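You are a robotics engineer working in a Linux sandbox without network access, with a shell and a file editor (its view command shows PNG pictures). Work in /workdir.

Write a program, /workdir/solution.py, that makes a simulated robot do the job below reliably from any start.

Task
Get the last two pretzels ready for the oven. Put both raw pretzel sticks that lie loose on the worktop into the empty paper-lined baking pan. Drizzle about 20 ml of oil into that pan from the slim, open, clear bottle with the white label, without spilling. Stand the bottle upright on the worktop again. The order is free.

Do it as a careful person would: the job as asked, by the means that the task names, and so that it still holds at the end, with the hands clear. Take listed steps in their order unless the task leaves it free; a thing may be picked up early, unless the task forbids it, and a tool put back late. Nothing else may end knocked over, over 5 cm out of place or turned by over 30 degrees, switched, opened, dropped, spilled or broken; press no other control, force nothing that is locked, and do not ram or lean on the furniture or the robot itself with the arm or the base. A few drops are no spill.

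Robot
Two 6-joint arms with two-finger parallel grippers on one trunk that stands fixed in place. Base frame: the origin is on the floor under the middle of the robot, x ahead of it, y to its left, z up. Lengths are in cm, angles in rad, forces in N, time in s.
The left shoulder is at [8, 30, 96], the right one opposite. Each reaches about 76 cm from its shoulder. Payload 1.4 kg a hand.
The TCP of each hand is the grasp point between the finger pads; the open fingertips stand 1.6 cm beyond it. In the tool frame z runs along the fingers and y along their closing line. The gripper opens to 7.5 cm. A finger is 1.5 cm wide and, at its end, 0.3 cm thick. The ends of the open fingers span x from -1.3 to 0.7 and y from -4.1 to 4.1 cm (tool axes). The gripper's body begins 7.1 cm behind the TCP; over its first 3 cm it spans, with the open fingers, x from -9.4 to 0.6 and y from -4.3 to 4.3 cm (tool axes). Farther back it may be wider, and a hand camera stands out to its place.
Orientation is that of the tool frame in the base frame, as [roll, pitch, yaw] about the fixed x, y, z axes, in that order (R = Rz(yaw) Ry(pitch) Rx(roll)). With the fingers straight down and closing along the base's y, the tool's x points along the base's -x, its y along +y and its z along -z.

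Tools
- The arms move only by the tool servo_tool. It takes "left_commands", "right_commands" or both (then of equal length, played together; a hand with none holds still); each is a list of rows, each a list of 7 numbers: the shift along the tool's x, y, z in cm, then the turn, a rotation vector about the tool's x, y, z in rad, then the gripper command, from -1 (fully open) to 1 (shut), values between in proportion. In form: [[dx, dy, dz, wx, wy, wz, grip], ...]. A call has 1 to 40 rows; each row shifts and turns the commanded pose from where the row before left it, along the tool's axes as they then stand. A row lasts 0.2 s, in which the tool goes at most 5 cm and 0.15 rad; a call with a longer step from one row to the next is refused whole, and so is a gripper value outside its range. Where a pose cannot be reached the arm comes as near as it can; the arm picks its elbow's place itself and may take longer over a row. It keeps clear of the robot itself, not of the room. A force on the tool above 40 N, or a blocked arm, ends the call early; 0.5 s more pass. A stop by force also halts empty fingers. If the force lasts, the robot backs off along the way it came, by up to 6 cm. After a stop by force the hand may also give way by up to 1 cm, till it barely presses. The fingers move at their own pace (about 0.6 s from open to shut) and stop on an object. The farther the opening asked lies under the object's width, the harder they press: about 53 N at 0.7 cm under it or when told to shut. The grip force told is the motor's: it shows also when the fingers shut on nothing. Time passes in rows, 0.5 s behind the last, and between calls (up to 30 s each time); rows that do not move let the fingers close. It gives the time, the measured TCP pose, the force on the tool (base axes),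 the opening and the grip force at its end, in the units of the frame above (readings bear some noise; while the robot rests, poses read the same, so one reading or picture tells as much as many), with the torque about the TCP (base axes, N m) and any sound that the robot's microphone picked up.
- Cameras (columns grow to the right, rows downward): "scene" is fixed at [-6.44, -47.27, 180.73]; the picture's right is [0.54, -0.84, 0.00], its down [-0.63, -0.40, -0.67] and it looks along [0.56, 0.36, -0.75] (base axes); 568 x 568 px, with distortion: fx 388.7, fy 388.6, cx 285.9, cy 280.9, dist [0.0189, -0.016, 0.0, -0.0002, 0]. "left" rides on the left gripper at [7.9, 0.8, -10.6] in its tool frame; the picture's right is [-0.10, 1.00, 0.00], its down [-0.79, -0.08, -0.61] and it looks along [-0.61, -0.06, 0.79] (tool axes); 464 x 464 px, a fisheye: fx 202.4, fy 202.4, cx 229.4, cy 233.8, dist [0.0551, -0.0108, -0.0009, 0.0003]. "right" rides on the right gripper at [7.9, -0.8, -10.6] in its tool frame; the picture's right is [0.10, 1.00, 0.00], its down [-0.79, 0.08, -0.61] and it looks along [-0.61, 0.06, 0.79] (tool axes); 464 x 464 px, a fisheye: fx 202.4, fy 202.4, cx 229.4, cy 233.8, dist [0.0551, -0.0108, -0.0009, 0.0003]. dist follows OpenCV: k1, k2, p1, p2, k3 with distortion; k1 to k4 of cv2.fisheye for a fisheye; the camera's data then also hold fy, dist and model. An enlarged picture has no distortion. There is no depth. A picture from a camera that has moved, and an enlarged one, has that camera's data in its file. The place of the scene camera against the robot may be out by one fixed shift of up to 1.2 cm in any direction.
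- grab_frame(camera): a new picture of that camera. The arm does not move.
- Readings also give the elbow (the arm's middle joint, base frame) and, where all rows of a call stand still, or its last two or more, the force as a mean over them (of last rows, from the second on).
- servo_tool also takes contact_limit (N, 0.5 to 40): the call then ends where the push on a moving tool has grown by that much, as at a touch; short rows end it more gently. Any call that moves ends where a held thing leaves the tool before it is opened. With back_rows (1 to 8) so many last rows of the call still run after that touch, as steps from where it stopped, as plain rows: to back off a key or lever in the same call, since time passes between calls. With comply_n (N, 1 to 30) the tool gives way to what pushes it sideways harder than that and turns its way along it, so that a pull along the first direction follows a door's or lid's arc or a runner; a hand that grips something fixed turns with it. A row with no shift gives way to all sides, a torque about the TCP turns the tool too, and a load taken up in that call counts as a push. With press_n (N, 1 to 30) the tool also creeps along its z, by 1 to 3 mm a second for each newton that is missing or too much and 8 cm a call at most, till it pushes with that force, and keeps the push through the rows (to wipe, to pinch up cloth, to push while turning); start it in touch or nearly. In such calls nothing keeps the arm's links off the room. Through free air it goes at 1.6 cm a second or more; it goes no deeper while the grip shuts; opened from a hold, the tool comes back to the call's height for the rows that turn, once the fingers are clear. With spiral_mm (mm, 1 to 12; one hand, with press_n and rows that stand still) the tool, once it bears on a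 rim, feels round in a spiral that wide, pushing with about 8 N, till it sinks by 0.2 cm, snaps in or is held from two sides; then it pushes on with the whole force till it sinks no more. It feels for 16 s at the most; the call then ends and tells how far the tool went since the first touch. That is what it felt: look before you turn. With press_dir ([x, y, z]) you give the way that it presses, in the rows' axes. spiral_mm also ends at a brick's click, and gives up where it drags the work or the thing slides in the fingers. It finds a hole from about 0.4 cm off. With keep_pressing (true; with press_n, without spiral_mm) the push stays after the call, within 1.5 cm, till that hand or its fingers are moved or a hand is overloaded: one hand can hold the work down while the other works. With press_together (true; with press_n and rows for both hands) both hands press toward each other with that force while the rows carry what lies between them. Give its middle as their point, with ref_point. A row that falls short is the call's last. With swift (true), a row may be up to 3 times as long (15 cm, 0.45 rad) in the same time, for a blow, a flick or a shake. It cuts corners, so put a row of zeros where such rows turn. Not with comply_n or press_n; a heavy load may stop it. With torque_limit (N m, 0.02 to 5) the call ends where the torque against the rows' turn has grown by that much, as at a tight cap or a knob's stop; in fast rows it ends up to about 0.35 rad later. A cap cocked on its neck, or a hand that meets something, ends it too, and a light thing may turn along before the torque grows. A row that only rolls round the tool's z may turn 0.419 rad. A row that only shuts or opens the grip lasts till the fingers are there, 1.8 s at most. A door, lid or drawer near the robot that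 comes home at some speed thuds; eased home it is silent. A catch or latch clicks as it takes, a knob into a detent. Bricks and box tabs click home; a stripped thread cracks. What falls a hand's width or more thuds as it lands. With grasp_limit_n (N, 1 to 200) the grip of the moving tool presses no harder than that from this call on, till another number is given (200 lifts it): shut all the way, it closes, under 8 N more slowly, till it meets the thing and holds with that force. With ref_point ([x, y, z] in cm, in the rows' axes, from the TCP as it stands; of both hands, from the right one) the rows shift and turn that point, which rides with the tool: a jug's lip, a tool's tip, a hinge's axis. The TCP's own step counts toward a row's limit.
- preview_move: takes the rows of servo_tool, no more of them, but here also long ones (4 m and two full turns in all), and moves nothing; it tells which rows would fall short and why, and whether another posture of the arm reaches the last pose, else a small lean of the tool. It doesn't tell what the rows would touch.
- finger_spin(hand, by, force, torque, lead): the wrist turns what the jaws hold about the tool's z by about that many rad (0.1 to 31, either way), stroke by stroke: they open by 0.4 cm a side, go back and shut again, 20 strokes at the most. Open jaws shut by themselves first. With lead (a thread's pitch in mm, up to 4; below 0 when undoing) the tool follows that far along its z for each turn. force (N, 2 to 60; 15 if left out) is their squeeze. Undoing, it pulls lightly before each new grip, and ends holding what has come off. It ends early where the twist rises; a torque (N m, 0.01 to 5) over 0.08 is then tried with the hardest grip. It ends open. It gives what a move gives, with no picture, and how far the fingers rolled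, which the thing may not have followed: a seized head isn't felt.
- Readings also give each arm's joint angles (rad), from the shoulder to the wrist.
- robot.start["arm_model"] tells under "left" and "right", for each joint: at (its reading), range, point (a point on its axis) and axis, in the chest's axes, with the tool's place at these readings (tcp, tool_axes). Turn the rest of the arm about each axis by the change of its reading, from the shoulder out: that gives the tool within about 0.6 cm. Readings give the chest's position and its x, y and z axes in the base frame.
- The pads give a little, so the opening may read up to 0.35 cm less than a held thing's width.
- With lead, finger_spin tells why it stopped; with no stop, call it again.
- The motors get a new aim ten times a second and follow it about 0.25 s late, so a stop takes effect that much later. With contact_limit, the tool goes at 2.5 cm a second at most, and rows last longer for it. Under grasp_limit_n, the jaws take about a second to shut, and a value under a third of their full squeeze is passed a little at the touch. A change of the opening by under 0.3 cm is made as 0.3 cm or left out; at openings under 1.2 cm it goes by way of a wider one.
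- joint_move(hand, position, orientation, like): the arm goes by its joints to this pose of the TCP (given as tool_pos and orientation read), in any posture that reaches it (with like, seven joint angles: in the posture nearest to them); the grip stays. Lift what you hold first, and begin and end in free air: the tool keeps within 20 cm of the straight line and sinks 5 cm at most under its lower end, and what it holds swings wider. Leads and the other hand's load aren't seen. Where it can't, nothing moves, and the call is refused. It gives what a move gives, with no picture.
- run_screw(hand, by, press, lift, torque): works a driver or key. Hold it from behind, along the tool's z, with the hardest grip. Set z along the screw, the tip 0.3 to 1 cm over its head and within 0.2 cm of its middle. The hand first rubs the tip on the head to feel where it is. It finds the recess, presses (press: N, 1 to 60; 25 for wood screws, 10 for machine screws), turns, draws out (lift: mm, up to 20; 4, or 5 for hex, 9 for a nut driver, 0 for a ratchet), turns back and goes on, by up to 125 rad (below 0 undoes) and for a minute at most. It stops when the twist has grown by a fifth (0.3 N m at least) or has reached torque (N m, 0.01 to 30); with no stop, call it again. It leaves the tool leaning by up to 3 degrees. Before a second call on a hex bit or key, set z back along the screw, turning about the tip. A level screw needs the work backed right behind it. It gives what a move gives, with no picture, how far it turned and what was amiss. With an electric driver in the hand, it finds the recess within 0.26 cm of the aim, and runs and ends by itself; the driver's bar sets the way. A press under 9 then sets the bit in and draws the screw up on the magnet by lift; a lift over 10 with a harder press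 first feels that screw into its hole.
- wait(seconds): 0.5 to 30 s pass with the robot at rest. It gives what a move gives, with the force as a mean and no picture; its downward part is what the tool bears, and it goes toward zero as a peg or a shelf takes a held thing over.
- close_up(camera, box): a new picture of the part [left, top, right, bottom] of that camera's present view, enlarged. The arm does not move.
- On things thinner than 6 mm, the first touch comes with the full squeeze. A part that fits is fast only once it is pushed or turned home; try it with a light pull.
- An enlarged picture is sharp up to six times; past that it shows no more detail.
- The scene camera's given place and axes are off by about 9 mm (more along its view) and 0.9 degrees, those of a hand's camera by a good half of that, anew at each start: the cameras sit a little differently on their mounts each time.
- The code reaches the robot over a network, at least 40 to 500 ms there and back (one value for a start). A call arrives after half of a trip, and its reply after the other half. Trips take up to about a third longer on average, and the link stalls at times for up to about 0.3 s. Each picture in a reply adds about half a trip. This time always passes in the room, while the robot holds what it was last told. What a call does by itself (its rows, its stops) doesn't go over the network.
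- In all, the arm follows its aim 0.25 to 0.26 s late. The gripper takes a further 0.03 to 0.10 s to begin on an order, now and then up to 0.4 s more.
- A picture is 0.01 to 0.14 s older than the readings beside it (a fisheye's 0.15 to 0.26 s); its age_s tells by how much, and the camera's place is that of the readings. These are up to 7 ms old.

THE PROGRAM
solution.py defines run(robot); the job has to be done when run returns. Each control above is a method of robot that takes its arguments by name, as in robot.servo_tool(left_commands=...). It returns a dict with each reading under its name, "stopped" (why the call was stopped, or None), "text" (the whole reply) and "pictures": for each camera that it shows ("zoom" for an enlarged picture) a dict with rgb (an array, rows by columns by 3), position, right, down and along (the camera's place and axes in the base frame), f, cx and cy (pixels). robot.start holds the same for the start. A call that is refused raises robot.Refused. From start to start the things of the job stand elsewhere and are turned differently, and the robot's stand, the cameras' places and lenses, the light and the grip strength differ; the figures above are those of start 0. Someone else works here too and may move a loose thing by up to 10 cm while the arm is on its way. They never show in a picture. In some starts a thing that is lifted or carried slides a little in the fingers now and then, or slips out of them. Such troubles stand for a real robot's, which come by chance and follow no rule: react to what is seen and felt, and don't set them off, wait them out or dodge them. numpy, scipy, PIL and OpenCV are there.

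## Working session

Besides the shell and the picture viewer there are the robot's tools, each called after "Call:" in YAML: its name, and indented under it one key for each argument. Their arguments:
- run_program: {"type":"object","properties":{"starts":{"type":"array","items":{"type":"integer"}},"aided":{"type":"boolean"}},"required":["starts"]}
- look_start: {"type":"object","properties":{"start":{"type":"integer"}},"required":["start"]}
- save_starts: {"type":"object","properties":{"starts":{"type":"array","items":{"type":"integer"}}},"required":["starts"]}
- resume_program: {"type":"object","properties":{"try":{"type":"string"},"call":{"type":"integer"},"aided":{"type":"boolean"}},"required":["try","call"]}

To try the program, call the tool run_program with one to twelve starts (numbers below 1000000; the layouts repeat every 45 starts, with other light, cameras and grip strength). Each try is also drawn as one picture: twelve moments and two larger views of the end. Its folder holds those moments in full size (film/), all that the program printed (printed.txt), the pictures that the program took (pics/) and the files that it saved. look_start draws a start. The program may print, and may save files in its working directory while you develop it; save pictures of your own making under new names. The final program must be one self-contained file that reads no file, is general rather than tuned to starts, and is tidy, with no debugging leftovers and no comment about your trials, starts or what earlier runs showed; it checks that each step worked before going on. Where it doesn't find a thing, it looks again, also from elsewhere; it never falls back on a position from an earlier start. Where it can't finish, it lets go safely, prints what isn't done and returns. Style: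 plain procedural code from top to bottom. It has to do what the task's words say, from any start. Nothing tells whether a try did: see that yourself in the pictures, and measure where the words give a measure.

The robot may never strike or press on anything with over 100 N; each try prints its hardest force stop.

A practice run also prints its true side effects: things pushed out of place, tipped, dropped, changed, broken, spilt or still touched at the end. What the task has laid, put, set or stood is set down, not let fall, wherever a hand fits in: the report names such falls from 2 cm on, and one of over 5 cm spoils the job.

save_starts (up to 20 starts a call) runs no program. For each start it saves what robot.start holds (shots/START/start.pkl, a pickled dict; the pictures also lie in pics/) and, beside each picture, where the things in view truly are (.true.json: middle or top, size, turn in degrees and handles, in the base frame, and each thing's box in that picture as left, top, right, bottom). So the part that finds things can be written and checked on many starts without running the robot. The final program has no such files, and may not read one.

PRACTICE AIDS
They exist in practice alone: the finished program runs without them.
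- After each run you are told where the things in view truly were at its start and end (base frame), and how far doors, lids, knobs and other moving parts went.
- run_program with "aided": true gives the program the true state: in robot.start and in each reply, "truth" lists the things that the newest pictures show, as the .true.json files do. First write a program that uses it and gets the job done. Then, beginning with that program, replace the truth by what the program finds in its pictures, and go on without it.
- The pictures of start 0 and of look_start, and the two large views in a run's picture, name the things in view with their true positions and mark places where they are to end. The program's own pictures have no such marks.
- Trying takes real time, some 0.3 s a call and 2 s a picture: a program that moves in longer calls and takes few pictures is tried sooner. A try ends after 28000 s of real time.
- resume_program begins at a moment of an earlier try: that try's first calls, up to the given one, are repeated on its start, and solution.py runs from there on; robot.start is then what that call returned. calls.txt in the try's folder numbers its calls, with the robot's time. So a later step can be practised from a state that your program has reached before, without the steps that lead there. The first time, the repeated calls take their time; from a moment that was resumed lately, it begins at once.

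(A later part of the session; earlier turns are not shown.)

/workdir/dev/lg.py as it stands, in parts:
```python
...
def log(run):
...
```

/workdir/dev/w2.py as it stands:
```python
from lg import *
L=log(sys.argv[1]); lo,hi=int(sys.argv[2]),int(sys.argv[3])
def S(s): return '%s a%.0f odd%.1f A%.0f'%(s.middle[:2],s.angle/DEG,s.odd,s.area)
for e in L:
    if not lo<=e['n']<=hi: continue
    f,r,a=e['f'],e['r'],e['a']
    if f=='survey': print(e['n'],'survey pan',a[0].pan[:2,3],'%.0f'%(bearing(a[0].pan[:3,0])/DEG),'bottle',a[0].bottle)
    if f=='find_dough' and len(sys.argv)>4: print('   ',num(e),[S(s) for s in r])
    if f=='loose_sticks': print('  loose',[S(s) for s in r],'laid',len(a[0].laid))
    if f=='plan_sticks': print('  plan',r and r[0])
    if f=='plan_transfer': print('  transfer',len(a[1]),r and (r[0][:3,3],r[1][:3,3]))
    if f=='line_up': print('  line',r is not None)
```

```bash
cd /workdir/dev; for r in 033_start254 033_start231 032_start209 032_start219 032_start190; do echo $r; python3 w2.py $r 0 70 | grep -E "survey|transfer" | cut -c1-120; done; python3 - <<'E'
from lg import *
import json
t=[t for e in log('033_start254') for t in e['truth'] if t['name']=='baking pan'][0]; print({k:v for k,v in t.items() if k!='box'})
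e=log('033_start254')[-1]
for run in ('033_start254','032_start209'):
    S=[[t for t in e['truth'] if t['name']=='pretzel stick'] for e in log(run)]; S=[s for s in S if len(s)==2][-1]
    print([s['corners'] for s in S])
E
```

```text
033_start254
5 survey pan [ 62.4 -12.4] 1 bottle None
  transfer 23 (array([44.4, 18.4, 93.8]), array([ 58.6, -16.8,  93.5]))
  transfer 7 (array([50.1, 16. , 94.3]), array([ 60.2, -16.7,  93.6]))
38 survey pan [ 61.6 -10.3] 3 bottle [ 50.6 -36.3  91.8]
  transfer 124 (array([59.2, 14.8, 93.9]), array([55.5, -4.3, 94.1]))
68 survey pan [61.  -9.4] 3 bottle [ 50.5 -36.3  91.8]
033_start231
5 survey pan [ 61.4 -13.9] 2 bottle None
  transfer 100 (array([60.2, 13.5, 94. ]), array([56.7, -5.9, 94.3]))
35 survey pan [ 61.9 -12.9] 2 bottle [ 45.5 -33.8  91.8]
  transfer 5 (array([50.3, 15.6, 94.3]), array([ 61.4, -20.5,  93.7]))
65 survey pan [ 61.5 -12.1] 5 bottle [ 45.4 -34.   91.8]
69 survey pan [ 61.4 -11.8] 6 bottle [ 45.4 -34.   91.8]
032_start209
5 survey pan [ 62.7 -13. ] 2 bottle None
  transfer 8 (array([48.8, 15.6, 94.2]), array([ 60.5, -17.4,  93.6]))
35 survey pan [ 62.  -12.6] 3 bottle [ 50.  -36.   91.8]
  transfer 117 (array([58.8, 13.3, 93.8]), array([55.9, -6.6, 94.1]))
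66 survey pan [ 61.5 -12.5] 3 bottle [ 50.2 -36.   91.8]
70 survey pan [ 61.4 -12.5] 3 bottle [ 50.2 -36.   91.8]
032_start219
5 survey pan [ 58.  -21.5] 17 bottle None
  transfer 50 (array([49.5,  9.2, 93.8]), array([ 61.6, -15.7,  93.6]))
35 survey pan [ 57.6 -21.4] 17 bottle [ 46.6 -53.2  91.8]
  transfer 4 (array([58.4,  6.7, 94.3]), array([ 61.3, -26.4,  93.8]))
66 survey pan [ 57.7 -21.3] 17 bottle [ 46.3 -52.9  91.8]
70 survey pan [ 57.5 -21.1] 17 bottle [ 46.3 -52.9  91.8]
032_start190
5 survey pan [ 57.4 -13.8] -0 bottle None
  transfer 152 (array([55.3, 12.3, 93.7]), array([51.8, -7.5, 94.1]))
35 survey pan [ 57.7 -13.6] 0 bottle [ 57.8 -37.9  91.8]
  transfer 19 (array([45.3, 15. , 94.1]), array([ 61.4, -21.2,  93.7]))
65 survey pan [ 58.1 -13.4] 5 bottle [ 57.8 -38.   91.8]
69 survey pan [ 58.1 -13. ] 7 bottle [ 57.8 -38.   91.8]
{'name': 'baking pan', 'centre': [61.0, -13.0, 92.7], 'size': [27.5, 38.5, 1.9], 'yaw': -90.0, 'tilt': 0, 'foot_top_z': [91.8, 93.7]}
[[[67.3, -14.5, 94.2], [67.1, -12.1, 93.6], [53.4, -16.5, 93.8], [55.6, -19.1, 94.0]], [[61.8, -2.8, 92.6], [61.2, -0.4, 92.5], [48.7, -3.4, 93.1], [48.0, -6.2, 93.1]]]
[[[67.7, -17.0, 94.3], [67.8, -14.7, 93.6], [52.8, -19.8, 93.6], [53.9, -21.1, 93.8]], [[61.0, -1.0, 93.3], [52.2, -0.6, 94.0], [49.5, -2.7, 93.9], [62.3, -7.5, 93.2]]]
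```

```bash
cd /workdir && grep -n "def " src/f_job.py src/d_plan.py src/e_move.py | cut -c1-150 && wc -l src/*.py
```

```text
src/f_job.py:3:def same_pan(a, b, within):
src/f_job.py:8:def agreed_pan(sightings):
src/f_job.py:20:def watch_pan(job, pictures):
src/f_job.py:34:def settle_pan(job, pictures):
src/f_job.py:46:def survey(job, view):
src/f_job.py:60:def check_pan(job, hand):
src/f_job.py:71:def lies_in(pan, dough):
src/f_job.py:75:def is_loose_stick(pan, dough):
src/f_job.py:79:def loose_sticks(job, pictures):
src/f_job.py:92:    def doubt(stick):
src/f_job.py:99:def sight_bottle(job, picture, near):
src/f_job.py:112:def face_bottle(job, place):
src/f_job.py:123:def locate_bottle(job, pictures):
src/f_job.py:134:def spot_stick(job, picture, place, within):
src/f_job.py:141:def line_up(job, hand, stick, kept):
src/f_job.py:169:def feel_worktop(job, hand, take, start, rows):
src/f_job.py:178:def pick_stick(job, hand, stick, picture, take):
src/f_job.py:198:def ferry(job, hand, low):
src/f_job.py:200:    def paths():
src/f_job.py:208:def carry_stick(job, hand, take, lay, kept):
src/f_job.py:225:def release_stick(job, hand, low):
src/f_job.py:240:def put_down(job, hand, low):
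src/f_job.py:250:def move_stick(job, loose):
src/f_job.py:273:def lay_sticks(job):
src/f_job.py:291:def bottle_pose(foot, axis, ahead):
src/f_job.py:297:def track_bottle(job, hold):
src/f_job.py:310:def close_in(job, hand, azimuth, dip):
src/f_job.py:335:def back_away(job, hand, grasp):
src/f_job.py:342:def let_go(job, hand):
src/f_job.py:347:def take_bottle(job):
src/f_job.py:376:def carry_bottle(job, hold, bottle, height=0.0):
src/f_job.py:382:def stand_bottle(job, hold):
src/f_job.py:401:def tilt_of(job, hold):
src/f_job.py:405:def tilting(hold, first, last, twist=0.11):
src/f_job.py:407:    def poses(share):
src/f_job.py:413:def tilt_bottle(job, hold, tilt):
src/f_job.py:418:def pour_portion(job, hold, tilt, rest):
src/f_job.py:426:def find_vertical(job, hold):
src/f_job.py:439:def read_gauge(job, hold, tilt):
src/f_job.py:452:def first_gauges(job, hold):
src/f_job.py:459:def oil_gone(job, hold, gauges):
src/f_job.py:468:def over_pan(job, hold):
src/f_job.py:474:def drizzle(job, hold):
src/f_job.py:493:def oil_missing(job):
src/f_job.py:497:def use_bottle(job):
src/f_job.py:517:def pour_oil(job):
src/f_job.py:529:def run(robot):
src/d_plan.py:3:def pinch(place, angle, lean, cant):
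src/d_plan.py:12:def ahead_of(poses):
src/d_plan.py:16:def lean_of(poses):
src/d_plan.py:20:def laying(low, share=0.0):
src/d_plan.py:28:def stick_points(middle, angle):
src/d_plan.py:32:def rim_gap(pan, points):
src/d_plan.py:36:def stick_gap(points, sticks):
src/d_plan.py:43:def strain(hand, poses):
src/d_plan.py:48:def backed(poses, height):
src/d_plan.py:54:def raised(hand, low, pan, bottle, height=HOVER_HEIGHT):
src/d_plan.py:62:def workable(hand, low, pan, bottle):
src/d_plan.py:67:def pinches(hand, stick, pan, bottle):
src/d_plan.py:74:def berths(pan, laid):
src/d_plan.py:85:def crowding(gap):
src/d_plan.py:89:def transfers(hand, takes, places, pan, bottle):
src/d_plan.py:111:def plan_sticks(loose, laid, pan, bottle):
src/d_plan.py:128:def plan_transfer(hand, takes, others, pan, bottle):
src/d_plan.py:134:def side_grasp(foot, azimuth, dip):
src/d_plan.py:139:def stood_off(grasp, back):
src/d_plan.py:147:def lifted(hand, grasp, height):
src/d_plan.py:153:def pouring(spout, tilt):
src/d_plan.py:162:def plan_spout(hand, held, pan, laid, sides=(-1, 1)):
src/d_plan.py:179:def plan_side_grasp(foot, pan, laid):
src/d_plan.py:197:def plan_route(hand, start, goal, pan, bottle):
src/e_move.py:3:def order(job, control, **arguments):
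src/e_move.py:10:def tool(job, hand):
src/e_move.py:15:def is_at(job, hand, goal):
src/e_move.py:20:def follow(job, paths, **options):
src/e_move.py:41:def lost_bottle(job):
src/e_move.py:47:def persist(job, paths):
src/e_move.py:57:def glide(job, hand, goal, step=3.0):
src/e_move.py:61:def travel(job, goals):
src/e_move.py:67:def set_opening(job, hand, opening, rows=1, **options):
src/e_move.py:72:def touch_down(job, hand, force, rows, direction):
src/e_move.py:78:def rise(job):
src/e_move.py:89:def facing(hand, place, offset=0.0, inward=45 * DEG):
src/e_move.py:95:def facing_pan(job, hand, offset, inward=45 * DEG):
src/e_move.py:100:def other(hand):
src/e_move.py:104:def make_room(job, hand):
src/e_move.py:109:def look(job, camera, box=None):
src/e_move.py:121:def box_around(picture, point, radius):
  231 src/a_geo.py
  232 src/b_vis.py
  268 src/c_bot.py
  209 src/d_plan.py
  127 src/e_move.py
  544 src/f_job.py
 1611 total
```

```bash
cd /workdir && cat src/f_job.py
```

```text
# ---------------------------------------------------------------- looking the worktop over

def same_pan(a, b, within):
    twist = wrapped(bearing(a[:3, 0]) - bearing(b[:3, 0]), np.pi)
    return length(a[:3, 3] - b[:3, 3]) < within and abs(twist) < 0.25


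def agreed_pan(sightings):
    """The mean pose of the sightings that back each other best, or None."""
    groups = [[(pan, sure) for pan, sure in sightings if sure > 0 and same_pan(pan, first, 9)]
              for first, _ in sightings]
    group = max(groups, key=lambda members: sum(sure for _, sure in members))
    if sum(sure for _, sure in group) < 0.4:
        return None
    pans, weights = np.array([pan for pan, _ in group]), np.array([sure for _, sure in group]) ** 2
    yaw = bearing(weights @ heading(2 * bearing(pans[:, :3, 0]))) / 2
    return pose(np.average(pans[:, :3, 3], axis=0, weights=weights), turn(yaw * UP))


def watch_pan(job, pictures):
    """Follow the pan, and what lies in it, with new pictures; says whether they show it."""
    sightings = [find_pan(picture, job.pan) for picture in pictures]
    pan = agreed_pan(sightings)
    if pan is None:
        return False
    if same_pan(pan, job.pan, 4.5):
        job.pan = agreed_pan(sightings + [(job.pan, 0.6)])
    else:
        job.laid = [SimpleNamespace(points=stick.points + (pan - job.pan)[:3, 3]) for stick in job.laid]
        job.pan = pan
    return True


def settle_pan(job, pictures):
    """Find the pan afresh, and align the scene camera with what all cameras agree on."""
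    sightings = [find_pan(picture) for picture in pictures]
    job.pan = agreed_pan(sightings)
    pan, sure = sightings[-1]
    if job.pan is not None and sure > 0.25 and same_pan(pan, job.pan, 9):
        shift = (pan - job.pan)[:3, 3]
        job.mount["scene"] = job.mount.get("scene", 0) + shift
        pictures[-1]["position"] = pictures[-1]["position"] - shift
    return job.pan is not None


def survey(job, view):
    """Pictures from both lookouts and from the scene camera; notes whether they show the pan."""
    travel(job, {hand: facing_pan(job, hand, offset) for hand, offset in zip(SIDE, VIEWS[view % len(VIEWS)])})
    pictures = [look(job, camera) for camera in ("right", "left", "scene")]
    for picture in pictures[:2]:
        hand = picture["camera"]
        if hand not in job.mount:
            shift, match = mount_error(picture, tool(job, hand))
            if match > 0.55:
                job.mount[hand] = shift
    job.settled = (job.settled and watch_pan(job, pictures)) or settle_pan(job, pictures)
    return pictures


def check_pan(job, hand):
    """Follow the pan if it has been moved while this hand is busy; one picture will do if it has not."""
    pictures = []
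    for camera in (other(hand), "scene", hand):
        pictures.append(look(job, camera))
        pan, sure = find_pan(pictures[-1], job.pan)
        if sure > 0.2 and same_pan(pan, job.pan, 3.5):
            return
    watch_pan(job, pictures)


def lies_in(pan, dough):
    return np.percentile(rim_gap(pan, dough.points), 10) > -2.5


def is_loose_stick(pan, dough):
    return dough.odd < 7.5 and within_reach(dough.middle) and rim_gap(pan, dough.middle) < 3 and not lies_in(pan, dough)


def loose_sticks(job, pictures):
    """The sticks that are yet to be laid, the likeliest first; the scene camera's view corrects the count."""
    views = [find_dough(picture) for picture in pictures]
    inside = [dough for dough in views[-1] if lies_in(job.pan, dough)]
    area = sum(dough.area for dough in inside)
    count = min(np.digitize(area, (20, 70)), len(job.laid) + len(job.missed))
    if count > len(job.laid):
        job.laid = [SimpleNamespace(points=np.concatenate([dough.points for dough in inside]))] * count
    both_in = area > 55 or any(sum(lies_in(job.pan, dough) and dough.odd < 6 for dough in view) > 1 for view in views)
    views = [[dough for dough in view if is_loose_stick(job.pan, dough)] for view in views]
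    outside = max(sum(stick.odd < 3 for stick in views[-1]), not both_in)
    del job.laid[max(0, 2 - outside):]

    def doubt(stick):
        return stick.odd + 3 * sum(length(stick.middle - place) < 5 for place in job.missed)

    views = [sorted(sticks, key=doubt)[:2 - len(job.laid)] for sticks in views]
    return max(views, key=lambda sticks: sum(1 / (3 + doubt(stick)) for stick in sticks))


def sight_bottle(job, picture, near):
    """Foot and axis of the bottle that stands near this place, confirmed in an enlarged picture; or None."""
    best, bar = None, 0.45
    for foot, axis, _ in find_bottles(picture, near)[:3]:
        enlarged = look(job, picture["camera"], box_around(picture, foot + 5 * axis, 8))
        foot, axis, match = fit_bottle(enlarged, foot, axis, (0.3, 0.12, 0.05))
        if match > bar:
            best, bar = (foot, axis), match
        if bar > 0.55:
            break
    return best


def face_bottle(job, place):
    """Turn the nearer hand's camera to the place and note where the bottle stands; says whether it is there."""
    hand = min(SIDE, key=lambda hand: length(place - arm_base(hand)))
    travel(job, {hand: facing(hand, place)})
    picture = look(job, hand)
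    found = sight_bottle(job, picture, place)
    if found:
        job.bottle = on_worktop(picture, found[0])
    return found is not None


def locate_bottle(job, pictures):
    """Seek the bottle where it last stood, then wherever the hands' pictures suggest; says whether it is found."""
    if job.bottle is not None and face_bottle(job, job.bottle):
        return True
    found = [(match, on_worktop(picture, foot)) for picture in pictures[:2] for foot, _, match in find_bottles(picture)]
    places = [place for _, place in sorted(found, key=lambda pair: -pair[0]) if within_reach(place, 18)]
    return any(face_bottle(job, place) for place in places[:3])


# ---------------------------------------------------------------- the sticks

def spot_stick(job, picture, place, within):
    """The loose stick that lies nearest to the place, or None."""
    sticks = [dough for dough in find_dough(picture)
              if is_loose_stick(job.pan, dough) and length(dough.middle - place) < within]
    return min(sticks, key=lambda stick: length(stick.middle - place) + stick.odd / 2, default=None)


def line_up(job, hand, stick, kept):
    """Bring the open fingers close over the stick; gives it, its picture and the poses to take and lay it; or None."""
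    for _ in range(5):
        plan = plan_transfer(hand, pinches(hand, stick, job.pan, job.bottle), job.laid + kept, job.pan, job.bottle)
        if plan is None or not travel(job, {hand: raised(hand, plan[0], job.pan, job.bottle)}):
            return None
        take, lay = plan
        near = np.clip(WORKTOP + 14 - carried(take, [[7.9, 0, -10.6]])[0, 2], 4, 10)
        for allowed in (3.0, 2.0):
            picture = look(job, hand)
            seen = spot_stick(job, picture, stick.middle, 16)
            if seen is None:
                return None
            twist = wrapped(seen.angle - stick.angle, np.pi)
            miss = length(seen.middle - stick.middle) + 5 * abs(twist)
            take = pose(seen.middle, turn(twist * UP)) @ shifted(take, -stick.middle)
            stick = seen
            if miss > allowed or not fits(hand, take, job.pan, job.bottle, 0.05):
                break
            if allowed < 3:
                return stick, picture, take, lay
            over = backed(take, near)
            job.opening[hand] = ASTRIDE
            if not glide(job, hand, over if fits(hand, over, slack=0.05) else raised(hand, take, job.pan, job.bottle)):
                return None
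    return None


def feel_worktop(job, hand, take, start, rows):
    """How much higher than expected the fingertips meet the worktop, by the arm's readings."""
    take = backed(take, abs(take[2, 1]) * (job.opening[hand] - BESIDE) / 2)
    if not glide(job, hand, backed(take, start)):
        return np.inf
    touch_down(job, hand, 2, rows, (take - backed(take, 1))[:3, 3])
    return tool(job, hand)[2, 3] - take[2, 3]


def pick_stick(job, hand, stick, picture, take):
    """Set the fingertips on the worktop astride the stick and pinch it gently; gives the arm's sag, or None."""
    glide(job, hand, backed(take, 3.5))
    sag = feel_worktop(job, hand, take, 2.2, 14)
    if sag > 2.6:
        return None
    seen = spot_stick(job, dict(picture, position=picture["position"] - sag * UP), stick.middle, 5) or stick
    take = shifted(take, seen.middle - stick.middle + sag * UP)
    glide(job, hand, backed(take, 1.2))
    job.opening[hand] = BESIDE
    sag += feel_worktop(job, hand, take, 0.8, 9)
    if sag > 2.6:
        return None
    job.opening[hand] = PINCHED
    for _ in range(2):
        if follow(job, {hand: [shifted(tool(job, hand), 0.1 * UP)] * 9}, grasp_limit_n=DOUGH_GRIP):
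            break
    return sag if job.reading[hand + "_opening"] > PINCHED + 0.3 else None


def ferry(job, hand, low):
    """Carry the sagging stick in one move, high over the paper's edge, till it is ready to be laid at this pose."""
    def paths():
        now = tool(job, hand)
        first, last = (raised(hand, place, job.pan, job.bottle, CARRY_HEIGHT) for place in (now, laying(low)))
        return {hand: np.concatenate([straight(now, first), plan_route(hand, first, last, job.pan, job.bottle)])}

    return persist(job, paths)


def carry_stick(job, hand, take, lay, kept):
    """Bring the stick over a free place in the pan, or else back; gives the pose for laying it down."""
    for _ in range(3):
        if not ferry(job, hand, lay):
            break
        pan = job.pan
        check_pan(job, hand)
        if same_pan(job.pan, pan, 2):
            return lay
        plan = plan_transfer(hand, take[None], job.laid + kept, job.pan, job.bottle)
        if plan is None:
            break
        lay = plan[1]
    ferry(job, hand, take)
    return take


def release_stick(job, hand, low):
    """Open the fingers a little, lift them clear, and shut them gently to wipe off dough that clings to one."""
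    set_opening(job, hand, RELEASED, 3, grasp_limit_n=200)
    above = backed(tool(job, hand), 6.5)
    above = raised(hand, above, job.pan, job.bottle, above[2, 3])
    glide(job, hand, above)
    for _ in range(3):
        for opening, rows, force in ((0.0, 10, DOUGH_GRIP), (FULL_OPENING, 3, 200)):
            job.opening[hand] = opening
            follow(job, {hand: [above] * rows}, grasp_limit_n=force)
        if not dough_clings(look(job, hand), tool(job, hand), low[:3, 3]):
            break
    glide(job, hand, raised(hand, low, job.pan, job.bottle))


def put_down(job, hand, low):
    """Lower the stick till it lies, and let go; fingers that have lost it stay above it."""
    if job.reading[hand + "_opening"] < PINCHED + 0.1:
        low = shifted(low, 2.5 * UP)
    glide(job, hand, laying(low))
    if not follow(job, {hand: timed(lambda share: laying(low, share), 2.0)}):
        glide(job, hand, low, 1.5)
    release_stick(job, hand, low)


def move_stick(job, loose):
    """One try at bringing the first of the loose sticks into the pan."""
    plan = plan_sticks(loose, job.laid, job.pan, job.bottle)
    if plan is None:
        return False
    hand, kept = plan
    make_room(job, hand)
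    lined_up = line_up(job, hand, loose[0], kept)
    if lined_up is None:
        return False
    stick, picture, take, lay = lined_up
    sag = pick_stick(job, hand, stick, picture, take)
    if sag is None:
        release_stick(job, hand, take)
        return False
    lay = carry_stick(job, hand, take, lay, kept)
    put_down(job, hand, shifted(lay, (sag + STICK_DROP) * UP))
    laid = [dough for dough in find_dough(look(job, hand))
            if lies_in(job.pan, dough) and stick_gap(lay[:3, 3], [dough]) < 4.5]
    job.laid += laid[:1]
    return bool(laid)


def lay_sticks(job):
    """Bring the sticks in one by one, and look from elsewhere whenever something isn't found or a try fails."""
    view = 0
    for _ in range(12):
        pictures = survey(job, view)
        loose = job.settled and loose_sticks(job, pictures)
        if len(job.laid) == 2:
            return
        if not loose or not (locate_bottle(job, pictures) or job.bottle is not None or view > 3):
            view += 1
        elif not move_stick(job, loose):
            job.missed.append(loose[0].middle)
            view += 1
        job.opening = dict.fromkeys(SIDE, FULL_OPENING)


# ---------------------------------------------------------------- taking and returning the bottle

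def bottle_pose(foot, axis, ahead):
    """The pose of a bottle with this foot and axis, its x turned to what is ahead."""
    y = unit(np.cross(axis, ahead))
    return pose(foot, np.column_stack([np.cross(y, axis), y, axis]))


def track_bottle(job, hold):
    """An enlarged picture of the held bottle's foot, and the bottle's pose or None; notes sliding in the fingers."""
    picture = look(job, hold.hand, hold.box)
    expected = camera_pose(picture) @ np.linalg.inv(camera_pose(hold.seen[0])) @ hold.seen[1]
    bottle, now = follow_label(picture, expected, hold.seen), tool(job, hold.hand)
    hold.tracked = bottle is not None
    if hold.tracked:
        hold.held = np.linalg.inv(now) @ bottle_pose(bottle[:3, 3], bottle[:3, 2], now[:3, 2])
        if bottle is not expected:
            hold.seen = picture, bottle
    return picture, bottle


def close_in(job, hand, azimuth, dip):
    """Bring the open fingers around the bottle, looking at each step; gives the bottle's pose, or None."""
    grasp, bottle = side_grasp(job.bottle, azimuth, dip), pose(job.bottle, np.eye(3))
    if not travel(job, {hand: stood_off(grasp, STAND_OFF)}):
        return None
    for ahead, allowed in ((6.0, 3.0), (2.5, 1.8), (0.0, 1.2)):
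        found = sight_bottle(job, look(job, hand), bottle[:3, 3])
        if found is None:
            job.bottle_seen = False
            break
        bottle = bottle_pose(*found, heading(azimuth))
        aim = bottle @ side_grasp(np.zeros(3), 0.0, dip)
        aim[2, 3] = np.clip(aim[2, 3], grasp[2, 3] - 0.5, grasp[2, 3] + 2)
        job.bottle = np.append(aim[:2, 3], WORKTOP)
        if length((aim - grasp)[:2, 3]) > allowed or not fits(hand, aim, slack=0.06):
            break
        grasp = aim
        if not (glide(job, hand, stood_off(grasp, ahead + 0.5), 2.0) and glide(job, hand, stood_off(grasp, ahead))):
            break
    else:
        return bottle
    back_away(job, hand, grasp)
    return None


def back_away(job, hand, grasp):
    """Draw the open fingers back from the bottle, a little higher, so that the camera clears flat things."""
    for back in (2.5, 6.0, STAND_OFF):
        if dot((grasp - tool(job, hand))[:3, 3], heading(bearing(grasp[:3, 2]))) < back:
            glide(job, hand, shifted(stood_off(grasp, back), 1.5 * UP), 2.0)


def let_go(job, hand):
    set_opening(job, hand, FULL_OPENING)
    back_away(job, hand, tool(job, hand))


def take_bottle(job):
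    """Grip the bottle around its label; gives the hold, or None."""
    for _ in range(4):
        plan = job.bottle_seen and plan_side_grasp(job.bottle, job.pan, job.laid)
        if not plan:
            break
        hand = plan[0]
        make_room(job, hand)
        bottle = close_in(job, *plan)
        if bottle is None:
            continue
        set_opening(job, hand, 0.0, 6, grasp_limit_n=BOTTLE_GRIP)
        if lost_bottle(job):
            let_go(job, hand)
            continue
        box = box_around(look(job, hand), carried(bottle, [1.7 * UP])[0], 4.8)
        picture = look(job, hand, box)
        foot, axis, match = max((fit_bottle(picture, bottle[:3, 3], bottle[:3, 2], gaps, (1, 0, 1.5, 0), lean)
                                 for gaps, lean in (((0.1, 0.04), 0.02), ((0.6, 0.25, 0.1, 0.04), 0.06))),
                                key=lambda fit: fit[2])
        if match < 0.38:
            let_go(job, hand)
            continue
        home = bottle_pose(foot, axis, tool(job, hand)[:3, 2])
        return SimpleNamespace(hand=hand, box=box, home=home, seen=(picture, home), tracked=True,
                               held=np.linalg.inv(tool(job, hand)) @ home)
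    return None


def carry_bottle(job, hold, bottle, height=0.0):
    """Lead the held bottle straight to this pose, or so high above it, and see how it sits in the fingers there."""
    arrived = glide(job, hold.hand, lifted(hold.hand, bottle @ np.linalg.inv(hold.held), height))
    return arrived and not lost_bottle(job) and track_bottle(job, hold)[1] is not None


def stand_bottle(job, hold):
    """Set the bottle down where it stood and let go; says whether it is seen standing.

    A bottle that has slid too far to be tracked hangs lower, so it is carried higher and lowered by feel.
    """
    for height in (BOTTLE_LIFT, 2.5, 0.8):
        if not hold.tracked:
            away = length((tool(job, hold.hand) @ hold.held - hold.home)[:2, 3]) > 5
            height = BOTTLE_LIFT + away * LONG_SLIDE
        if not lost_bottle(job):
            carry_bottle(job, hold, hold.home, height)
    if not lost_bottle(job):
        touch_down(job, hold.hand, 3, 22, -UP)
    let_go(job, hold.hand)
    return sight_bottle(job, look(job, hold.hand), hold.home[:3, 3]) is not None


# ---------------------------------------------------------------- pouring

def tilt_of(job, hold):
    return np.arccos(np.clip((tool(job, hold.hand) @ hold.held)[2, 2], -1, 1)) + hold.misread


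def tilting(hold, first, last, twist=0.11):
    """The tool's way that takes the bottle from one tilt to another over the spout's spot."""
    def poses(share):
        return pouring(hold.spout, first + share * (last - first) - hold.misread) @ np.linalg.inv(hold.held)

    return timed(poses, twist=twist)


def tilt_bottle(job, hold, tilt):
    arrived = persist(job, lambda: {hold.hand: tilting(hold, tilt_of(job, hold), tilt)})
    return arrived and not lost_bottle(job)


def pour_portion(job, hold, tilt, rest):
    """Tip the bottle to the tilt for the time of a portion and back to rest, in one move."""
    tipping = tilting(hold, tilt_of(job, hold), tilt, 0.07)
    staying = tipping[-1:].repeat(round(PORTION_TIME / 0.2) - 2, 0)
    path = np.concatenate([tipping, staying, tilting(hold, tilt, rest)])
    return follow(job, {hold.hand: path}) or tilt_bottle(job, hold, rest)


def find_vertical(job, hold):
    """Learn by how much the arm misreads the tilt, which decides the flow; says whether that worked."""
    pictures = []
    for tilt in PLUMB_TILTS:
        if not tilt_bottle(job, hold, tilt):
            return False
        pictures.append(look(job, hold.hand))
    hold.up, support = plumb_line(pictures)
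    axis = (tool(job, hold.hand) @ hold.held)[:3, 2]
    hold.misread = np.arccos(axis @ hold.up) - np.arccos(axis[2])
    return support > 2.5


def read_gauge(job, hold, tilt):
    """What the bottle holds, gauged at this tilt, and the match; or None."""
    if abs(tilt_of(job, hold) - tilt) > 3 * DEG and not tilt_bottle(job, hold, tilt):
        return None
    order(job, "wait", seconds=1.2)
    picture, bottle = track_bottle(job, hold)
    if bottle is None:
        return None
    level, match = oil_level(picture, bottle[:3, 3], bottle[:3, 2], hold.up)
    volume = volume_below(np.arccos(bottle[:3, 2] @ hold.up), level)
    return SimpleNamespace(tilt=tilt, volume=volume, match=match) if match > 0.45 else None


def first_gauges(job, hold):
    """The gaugings before pouring that agree with one another, the clearest first."""
    gauges = [gauge for gauge in (read_gauge(job, hold, tilt) for tilt in GAUGE_TILTS) if gauge]
    gauges = [gauge for gauge in gauges if abs(gauge.volume - np.median([each.volume for each in gauges])) < 8]
    return sorted(gauges, key=lambda gauge: 0.3 * abs(gauge.tilt - 69 * DEG) - min(gauge.match, 0.65))


def oil_gone(job, hold, gauges):
    """What has left the bottle since those gaugings, read at the same tilt; or None."""
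    for first in gauges:
        now = read_gauge(job, hold, first.tilt)
        if now and -6 < first.volume - now.volume < 60:
            return first.volume - now.volume
    return None


def over_pan(job, hold):
    """Whether the spout's spot still lies well within the pan."""
    check_pan(job, hold.hand)
    return rim_gap(job.pan, hold.spout.spot) > 6


def drizzle(job, hold):
    """Pour in ever smaller portions, gauging what is left in the bottle after each and learning how it flows."""
    gauges = find_vertical(job, hold) and first_gauges(job, hold)
    if not gauges:
        return
    flows = guess_flows(np.median([gauge.volume for gauge in gauges]), job.poured)
    for _ in range(16):
        if job.poured > OIL_WANTED - 1 or not over_pan(job, hold):
            break
        tilt = next_tilt(flows)
        if not tilt_bottle(job, hold, tilt - 8 * DEG):
            break
        gone = oil_gone(job, hold, gauges) if pour_portion(job, hold, tilt, gauges[0].tilt) else None
        note_portion(flows, tilt, gone)
        job.poured = flows.poured.mean()
        if gone is None:
            break


def oil_missing(job):
    return OIL_WANTED - job.poured > 2.5


def use_bottle(job):
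    """One try at pouring the oil and standing the bottle back."""
    hold = take_bottle(job)
    if hold is None:
        return
    is_up = carry_bottle(job, hold, hold.home, BOTTLE_LIFT)
    for sides in ((-1, 1), (-1, 1), (1, -1)):
        hold.spout = is_up and oil_missing(job) and plan_spout(hold.hand, hold.held, job.pan, job.laid, sides)
        if not hold.spout:
            break
        hold.spout.spot[2] += np.clip(hold.home[2, 3] - WORKTOP, 0, 2.5)
        hold.misread = 0.0
        if not carry_bottle(job, hold, pouring(hold.spout, np.array(0.0))):
            break
        if over_pan(job, hold):
            drizzle(job, hold)
            tilt_bottle(job, hold, 0.0)
    job.bottle_seen = stand_bottle(job, hold)


def pour_oil(job):
    """Use the bottle till the oil is in the pan and the bottle is seen standing again."""
    for view in range(1, 9):
        job.bottle_seen = locate_bottle(job, survey(job, view))
        if job.bottle_seen and job.settled and oil_missing(job):
            use_bottle(job)
        if job.bottle_seen and not oil_missing(job):
            return


# ---------------------------------------------------------------- the job

def run(robot):
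    job = SimpleNamespace(robot=robot, reading=robot.start, opening=dict.fromkeys(SIDE, FULL_OPENING), mount={},
                          pan=None, settled=False, laid=[], missed=[], bottle=None, bottle_seen=False, poured=0.0)
    job.pan = agreed_pan([find_pan(dict(robot.start["pictures"]["scene"], camera="scene"))])
    rise(job)
    lay_sticks(job)
    pour_oil(job)
    travel(job, {hand: lookout(hand, 0.0) for hand in SIDE})

    print("Sticks laid in the pan: %d. Oil poured: %.1f ml." % (len(job.laid), job.poured))
    if len(job.laid) < 2:
        print("Not done: %d of the two sticks could not be laid in the pan." % (2 - len(job.laid)))
    if oil_missing(job):
        print("Not done: about %.0f ml of oil are still missing." % (OIL_WANTED - job.poured))
    if not job.bottle_seen:
        print("Not done: the bottle was not seen standing upright at the end.")
```

```bash
cd /workdir && cat src/d_plan.py | sed -n 1,132p; cat dev/ed.py; cat mk.sh
```

```text
# ---------------------------------------------------------------- planning

def pinch(place, angle, lean, cant):
    """The tool astride a stick, fingertips on the worktop: leaning along the stick, canted across it."""
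    axes = turn(along(cant, heading(angle))) @ pointing(angle, np.pi / 2 - lean)
    tips = np.array([[x, y, 1.6] for x in (-0.8, 0.7) for y in (-2.0, 2.0)])
    height = WORKTOP - (axes[..., 2, :] @ tips.T).min(-1)
    middle = place * [1, 1, 0] + PINCH_AHEAD * heading(angle) + STICK_MIDDLE * UP
    return pose(middle + along((height - STICK_MIDDLE) / axes[..., 2, 2], axes[..., 2]), axes)


def ahead_of(poses):
    return unit(np.cross(poses[..., :3, 1], UP))


def lean_of(poses):
    return np.arcsin(dot(poses[..., :3, 2], ahead_of(poses)))


def laying(low, share=0.0):
    """The tool's arc down to this pose, about the stick's longer end, which lands first and mustn't shove the paper."""
    flat = 9 * DEG
    slope = flat + 63 * DEG * (1 - share)
    arc = along(np.cos(slope) - np.cos(flat), ahead_of(low)) + along(np.sin(slope) - np.sin(flat), UP)
    return shifted(low, LONG_END * arc)


def stick_points(middle, angle):
    return middle[..., None, :] + along(np.linspace(-STICK_HALF, STICK_HALF, 7), heading(angle)[..., None, :])


def rim_gap(pan, points):
    return (PAN_FLOOR_HALF - np.abs(in_pan_axes(pan, points))).min(-1)


def stick_gap(points, sticks):
    gaps = np.full(points.shape[:-1], 30.0)
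    for stick in sticks:
        gaps = np.minimum(gaps, length((points[..., None, :] - stick.points)[..., :2]).min(-1))
    return gaps


def strain(hand, poses):
    """A cost for canted fingers and for a nearly straight elbow, with which the arm is least exact."""
    return (poses[..., 2, 1] / 0.25) ** 2 + 3 * np.maximum(0, 0.9 - joints(hand, poses)[..., 2])


def backed(poses, height):
    """The tool lifted within the plane midway between its fingers."""
    up = UP - poses[2, 1] * poses[:3, 1]
    return shifted(poses, height * up / up[2])


def raised(hand, low, pan, bottle, height=HOVER_HEIGHT):
    """The pose lifted to the height, the fingers swung outward as little as the arm needs."""
    hinge = np.cross(heading(bearing(low[:3, 3] - arm_base(hand))), UP)
    options = pose(np.append(low[:2, 3], height), turn(along(np.arange(0, 55, 3) * DEG, hinge)) @ low[:3, :3])
    bend = np.minimum(joints(hand, options)[:, 2], LEAST_BEND + 0.12)
    return options[np.where(fits(hand, options, pan, bottle), bend, 0).argmax()]


def workable(hand, low, pan, bottle):
    """Whether the arm reaches these poses and can lift the tool straight off them."""
    return fits(hand, low, pan, bottle) & fits(hand, shifted(low, 4 * UP), slack=0.07)


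def pinches(hand, stick, pan, bottle):
    """The poses in which the hand can take the stick."""
    flip, lean, cant = combinations([0, np.pi], np.arange(-24, 49, 6) * DEG, np.arange(-36, 37, 3) * DEG)
    poses = pinch(stick.middle, stick.angle + flip, lean, cant)
    return poses[workable(hand, poses, pan, bottle)]


def berths(pan, laid):
    """Places for a stick in the pan, with a cost for lying askew, near the rim or near laid sticks."""
    u, v, yaw = combinations(np.arange(-12, 12.1, 1.5), np.arange(-7.5, 7.6, 1.5), np.arange(0, 180, 15) * DEG)
    middle, angle = carried(pan, np.column_stack([u, v, 0 * u])), yaw + bearing(pan[:3, 0])
    points = stick_points(middle, angle)
    rim, gap = rim_gap(pan, points).min(-1), stick_gap(points, laid).min(-1)
    cost = 0.6 * np.maximum(0, 4.5 - rim) ** 2 + crowding(gap) + 0.3 * np.abs(np.sin(2 * yaw))
    room = (rim > 1.5) & (stick_gap(middle, laid) > 4)
    return middle[room], angle[room], cost[room]


def crowding(gap):
    return 0.5 * np.maximum(0, 8 - gap) ** 2


def transfers(hand, takes, places, pan, bottle):
    """For each place in the pan: the least cost, and the poses for taking a stick and laying it there."""
    middle, angle, cost = places
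    flip, dip = combinations([0, np.pi], np.arange(86, 35, -5) * DEG)
    angle = angle[:, None] + flip
    fingers = pointing(bearing(middle - arm_base(hand))[:, None], dip)[..., 2]
    lean = np.arcsin(dot(fingers, heading(angle)))
    cant = np.arctan2(dot(fingers, heading(angle + np.pi / 2)), -fingers[..., 2])
    lays = pinch(middle[:, None], angle, lean, cant)
    good = workable(hand, shifted(lays, STICK_DROP * UP), pan, bottle) & (np.abs(cant) < 38 * DEG)
    good &= fits(hand, laying(lays), pan, bottle, 0.07)
    if not good.any() or not len(takes):
        return np.full(len(middle), np.inf), lays[:, 0], lays[:, 0]
    slant = np.abs(lean[good][:, None] - lean_of(takes))
    twist = np.abs(joints(hand, lays[good])[:, None, 5] - joints(hand, takes)[:, 5])
    pairs = strain(hand, takes) + 0.6 * strain(hand, lays[good])[:, None] + (slant / (13 * DEG)) ** 2 + 0.6 * twist
    total, take = np.full(good.shape, np.inf), np.zeros(good.shape, int)
    total[good], take[good] = pairs.min(1), pairs.argmin(1)
    best = np.arange(len(middle)), total.argmin(1)
    return cost + total[best], takes[take[best]], lays[best]


def plan_sticks(loose, laid, pan, bottle):
    """The hand for the first loose stick, and the place to keep free for the second; or None."""
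    places = berths(pan, laid)
    costs = [np.array([transfers(hand, pinches(hand, stick, pan, bottle), places, pan, bottle)[0] for hand in SIDE])
             for stick in loose]
    if not np.isfinite(costs[0]).any():
        return None
    first, kept = costs[0].min(0).argmin(), []
    if len(loose) > 1 and np.isfinite(costs[1]).any():
        points = stick_points(*places[:2])
        gaps = np.array([length(points[:, :, None] - each).min((1, 2)) for each in points])
        total = costs[0].min(0)[:, None] + costs[1].min(0) + crowding(gaps - LAY_SCATTER)
        first, second = np.unravel_index(total.argmin(), total.shape)
        kept = [SimpleNamespace(points=points[second])]
    return list(SIDE)[costs[0][:, first].argmin()], kept


def plan_transfer(hand, takes, others, pan, bottle):
    """The best of these poses for taking a stick, and the pose for laying it down; or None."""
    cost, take, lay = transfers(hand, takes, berths(pan, others), pan, bottle)
    return (take[cost.argmin()], lay[cost.argmin()]) if np.isfinite(cost).any() else None

def sub(path,old,new):
    path='/workdir/src/'+path; s=open(path).read(); assert s.count(old)==1,(path,old,s.count(old)); open(path,'w').write(s.replace(old,new))
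def between(path,a,b,new):
    path='/workdir/src/'+path; s=open(path).read(); i=s.index(a); j=s.index(b,i) if b else len(s); open(path,'w').write(s[:i]+new+s[j:])
#!/bin/bash
cd /workdir
if [ "$1" = final ]; then cat src/*.py > solution.py; else cat src/*.py dev/wrap.py $1 > solution.py; fi
python3 -m py_compile solution.py && wc -l solution.py
```

```bash
cd /workdir && sed -n 1,110p src/a_geo.py; cat src/e_move.py
```

```text
"""Lay two raw pretzel sticks in the lined pan, drizzle 20 ml of oil into it, stand the bottle back.

Lengths are in cm, angles in rad, volumes in ml. A pose is a 4 x 4 matrix in the base frame.
"""
from types import SimpleNamespace

import cv2
import numpy as np
from scipy.spatial.transform import Rotation

UP = np.array([0.0, 0.0, 1.0])
DEG = np.pi / 180

# The things of the job
WORKTOP = 91.8
OIL_WANTED = 20.0
PAPER_HALF = np.array([20.0, 13.5])
PAN_FLOOR_HALF = np.array([17.5, 12.0])
PAPER_EDGE = WORKTOP + 2.0
STICK_HALF = 7.8
STICK_MIDDLE = WORKTOP + 1.3
BOTTLE_RADIUS, BOTTLE_HEIGHT = 3.12, 20.7
LABEL_LOW, LABEL_HIGH = 1.87, 10.4
BORE_AT, BORE = [0.1, 0.62, 12.9, 18.8, 20.7], [2.58, 2.97, 2.97, 1.05, 1.05]

# The arms: swing, shoulder, elbow, wrist pitch, wrist yaw, roll
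SIDE = {"left": 1, "right": -1}
UPPER_ARM, FOREARM, WRIST_LINK, ELBOW_OFFSET = 26.4, 25.23, 7.35, 0.24
WRIST_TO_TCP = np.array([4.43, 0.0, 16.78])
JOINT_LOW = np.array([-2.5, -1.536, 0.3, -1.536, -1.536, -2.06])
JOINT_HIGH = np.array([2.5, 2.06, 3.054, 1.536, 1.536, 2.06])
LEAST_BEND, FULL_OPENING = 0.6, 7.5

# The ways of working
VIEWS = np.array([(15, -10), (0, -35), (35, 10), (-15, -55), (55, -20)]) * DEG
HOVER_HEIGHT, CARRY_HEIGHT, STICK_DROP = WORKTOP + 12, WORKTOP + 19.5, 0.8
PINCH_AHEAD, LONG_END, LAY_SCATTER = 1.0, 8.4, 3.0
ASTRIDE, BESIDE, PINCHED, RELEASED = 5.4, 3.4, 0.9, 4.2
DOUGH_GRIP, BOTTLE_GRIP = 2.5, 30
STAND_OFF, BOTTLE_LIFT, LONG_SLIDE = 12.0, 5.5, 4.5
PLUMB_TILTS, GAUGE_TILTS, MOST_TILT = np.array([62, 75]) * DEG, np.array([80, 74, 68, 62]) * DEG, 104 * DEG
PORTION_TIME, TILT_NOISE = 3.0, 0.2 * DEG


# ---------------------------------------------------------------- geometry

def length(v):
    return np.linalg.norm(v, axis=-1)


def unit(v):
    return v / length(v)[..., None]


def dot(a, b):
    return (a * b).sum(-1)


def along(amount, direction):
    return np.asarray(amount, float)[..., None] * direction


def heading(angle):
    return np.stack([np.cos(angle), np.sin(angle), np.zeros_like(angle)], -1)


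def bearing(v):
    return np.arctan2(v[..., 1], v[..., 0])


def wrapped(angle, period=2 * np.pi):
    return (angle + period / 2) % period - period / 2


def combinations(*ranges):
    return [a.ravel() for a in np.meshgrid(*ranges, indexing="ij")]


def turn(vector):
    """Rotation matrices for rotation vectors."""
    return Rotation.from_rotvec(vector.reshape(-1, 3)).as_matrix().reshape(vector.shape + (3,))


def turn_between(a, b):
    """The rotation vector, in the axes of pose a, that leads to pose b."""
    return Rotation.from_matrix(a[:3, :3].T @ b[:3, :3]).as_rotvec()


def pose(place, axes):
    result = np.zeros(np.broadcast_shapes(place.shape[:-1], axes.shape[:-2]) + (4, 4))
    result[..., :3, :3], result[..., :3, 3], result[..., 3, 3] = axes, place, 1
    return result


def shifted(poses, shift):
    return pose(poses[..., :3, 3] + shift, poses[..., :3, :3])


def carried(poses, points):
    """Where points that ride with the poses lie in the base frame."""
    return poses[..., None, :3, 3] + np.asarray(points, float) @ np.swapaxes(poses[..., :3, :3], -1, -2)


def pointing(azimuth, dip):
    """Tool axes with the fingers dipped below the horizon and closing level."""
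    azimuth, dip = np.broadcast_arrays(azimuth, dip)
    z = along(np.cos(dip), heading(azimuth)) - along(np.sin(dip), UP)
    y = heading(azimuth + np.pi / 2)
    return np.stack([np.cross(y, z), y, z], -1)

# ---------------------------------------------------------------- moving and looking

def order(job, control, **arguments):
    reply = getattr(job.robot, control)(**arguments)
    if "left_tool_pos" in reply:
        job.reading = reply
    return reply


def tool(job, hand):
    axes = Rotation.from_euler("xyz", job.reading[hand + "_orientation"]).as_matrix()
    return pose(np.array(job.reading[hand + "_tool_pos"], float), axes)


def is_at(job, hand, goal):
    now = tool(job, hand)
    return length(now[:3, 3] - goal[:3, 3]) < 3 and length(turn_between(now, goal)) < 0.2


def follow(job, paths, **options):
    """Lead the hands through their poses, one a row, and say whether they got to the end."""
    paths = {hand: kept_bent(hand, np.array(path)) for hand, path in paths.items()}
    paths = {hand: [tool(job, hand), *straight(tool(job, hand), path[0]), *path[1:]] for hand, path in paths.items()}
    count = max(len(path) for path in paths.values()) - 1
    paths = {hand: path + path[-1:] * (count + 1 - len(path)) for hand, path in paths.items()}
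    for first in range(0, count, 40):
        rows = {}
        for hand, path in paths.items():
            grip = 1 - 2 * job.opening[hand] / FULL_OPENING
            rows[hand + "_commands"] = [np.hstack([(b - a)[:3, 3] @ a[:3, :3], turn_between(a, b), grip]).tolist()
                                        for a, b in zip(path[first:first + 40], path[first + 1:])]
        try:
            stopped = order(job, "servo_tool", **rows, **options)["stopped"]
        except job.robot.Refused:
            return False
        if stopped or not all(is_at(job, hand, path[min(first + 40, count)]) for hand, path in paths.items()):
            return False
    return True


def lost_bottle(job):
    """Whether a hand that is to hold the bottle has shut on something else, or on nothing."""
    shut = [hand for hand in SIDE if job.opening[hand] == 0]
    return any(abs(job.reading[hand + "_opening"] - 2 * BOTTLE_RADIUS) > 0.7 for hand in shut)


def persist(job, paths):
    """Follow paths(), taking them up anew where an arm only fell short or the held thing shifted."""
    for _ in range(3):
        if follow(job, paths()):
            return True
        if lost_bottle(job) or job.reading["stopped"] and "left the tool" not in job.reading["stopped"]:
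            break
    return False


def glide(job, hand, goal, step=3.0):
    return persist(job, lambda: {hand: straight(tool(job, hand), goal, step)})


def travel(job, goals):
    """Bring the hands to their goals by clear routes."""
    return persist(job, lambda: {hand: plan_route(hand, tool(job, hand), goal, job.pan, job.bottle)
                                 for hand, goal in goals.items()})


def set_opening(job, hand, opening, rows=1, **options):
    job.opening[hand] = opening
    return follow(job, {hand: [tool(job, hand)] * rows}, **options)


def touch_down(job, hand, force, rows, direction):
    """Sink until the hand, or what it holds, bears lightly on what is under it."""
    now = tool(job, hand)
    follow(job, {hand: [now] * rows}, press_n=force, press_dir=(unit(direction) @ now[:3, :3]).tolist())


def rise(job):
    """Both hands go straight up, clear of the worktop's edge, and on to a lookout."""
    paths = {}
    for hand in SIDE:
        now = tool(job, hand)
        azimuth = bearing(now[:3, 3] - arm_base(hand))
        up = pose(np.append(now[:2, 3], max(now[2, 3], WORKTOP + 13)), pointing(azimuth, 70 * DEG))
        paths[hand] = np.concatenate([straight(now, up), swung(hand, up, lookout(hand, azimuth))])
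    follow(job, paths)


def facing(hand, place, offset=0.0, inward=45 * DEG):
    """The lookout toward the place, turned by the offset, and not too far toward the other arm."""
    toward = SIDE[hand] * (bearing(place - arm_base(hand)) + offset)
    return lookout(hand, SIDE[hand] * np.clip(toward, -inward, 55 * DEG))


def facing_pan(job, hand, offset, inward=45 * DEG):
    place = np.array([60, 15 * SIDE[hand], WORKTOP]) if job.pan is None else job.pan[:3, 3]
    return facing(hand, place, offset, inward)


def other(hand):
    return "left" if hand == "right" else "right"


def make_room(job, hand):
    """The other arm keeps out of the way, and watches the pan."""
    travel(job, {other(hand): facing_pan(job, other(hand), -SIDE[hand] * 25 * DEG, 20 * DEG)})


def look(job, camera, box=None):
    """A new picture, or an enlarged part of the view, with the camera's place corrected for its mount."""
    if box is None:
        picture = order(job, "grab_frame", camera=camera)["pictures"][camera]
    else:
        picture = order(job, "close_up", camera=camera, box=box)["pictures"]["zoom"]
    shift = job.mount.get(camera, np.zeros(3))
    if camera in SIDE:
        shift = tool(job, camera)[:3, :3] @ shift
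    return dict(picture, camera=camera, position=picture["position"] - shift)


def box_around(picture, point, radius):
    size = len(picture["rgb"])
    half = np.clip(radius * picture["f"] / length(point - picture["position"]), size / 12, size / 3)
    middle = np.clip(project(picture, point)[0], [half, half + size / 15], size - half)
    return np.concatenate([middle - half, middle + half]).astype(int).tolist()
```

```bash
cd /workdir/dev && ls | tr '\n' ' ' | cut -c1-1500; echo; grep -l plan_sticks *.py
```

```text
b1.py b2.py b3.py b3new.py b4.py b5.py b6.py b7.py b8.py b9.py c1.py d1.py d2.py e1.py e10.py e2.py e21.py e22.py e23.py e24.py e25.py e26.py e3.py e4.py e5.py e6.py e7.py e8.py e9.py ed.py el.py fe.py g1.py g2.py g3.py g4.py g5.py g6.py g7.py g8.py h1.py h10.py h2.py h3.py h4.py h5.py h6.py h7.py h8.py h9.py k1.py k10.py k11.py k12.py k13.py k2.py k3.py k4.py k5.py k6.py k7.py k8.py k9.py lg.py lib0.py m1.py mont.py mv.py mv2.py nopour.py o1.py o2.py p1.py p10.py p2.py p3.py p4.py p5.py p6.py p7.py p8.py p9.py q1.py q2.py q3.py s1.py s2.py st.py t1.py t10.py t11.py t2.py t3.py t4.py t5.py t6.py t7.py t8.py t9.py tl.py unused.py util.py vis0.py vis1.py w1.py w10.py w2.py w3.py w4.py w5.py w6.py w7.py w8.py w9.py wrap.py x1.py xh.py xmk.sh 

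h10.py
k13.py
k8.py
t10.py
tl.py
w2.py
w3.py
w4.py
wrap.py
```

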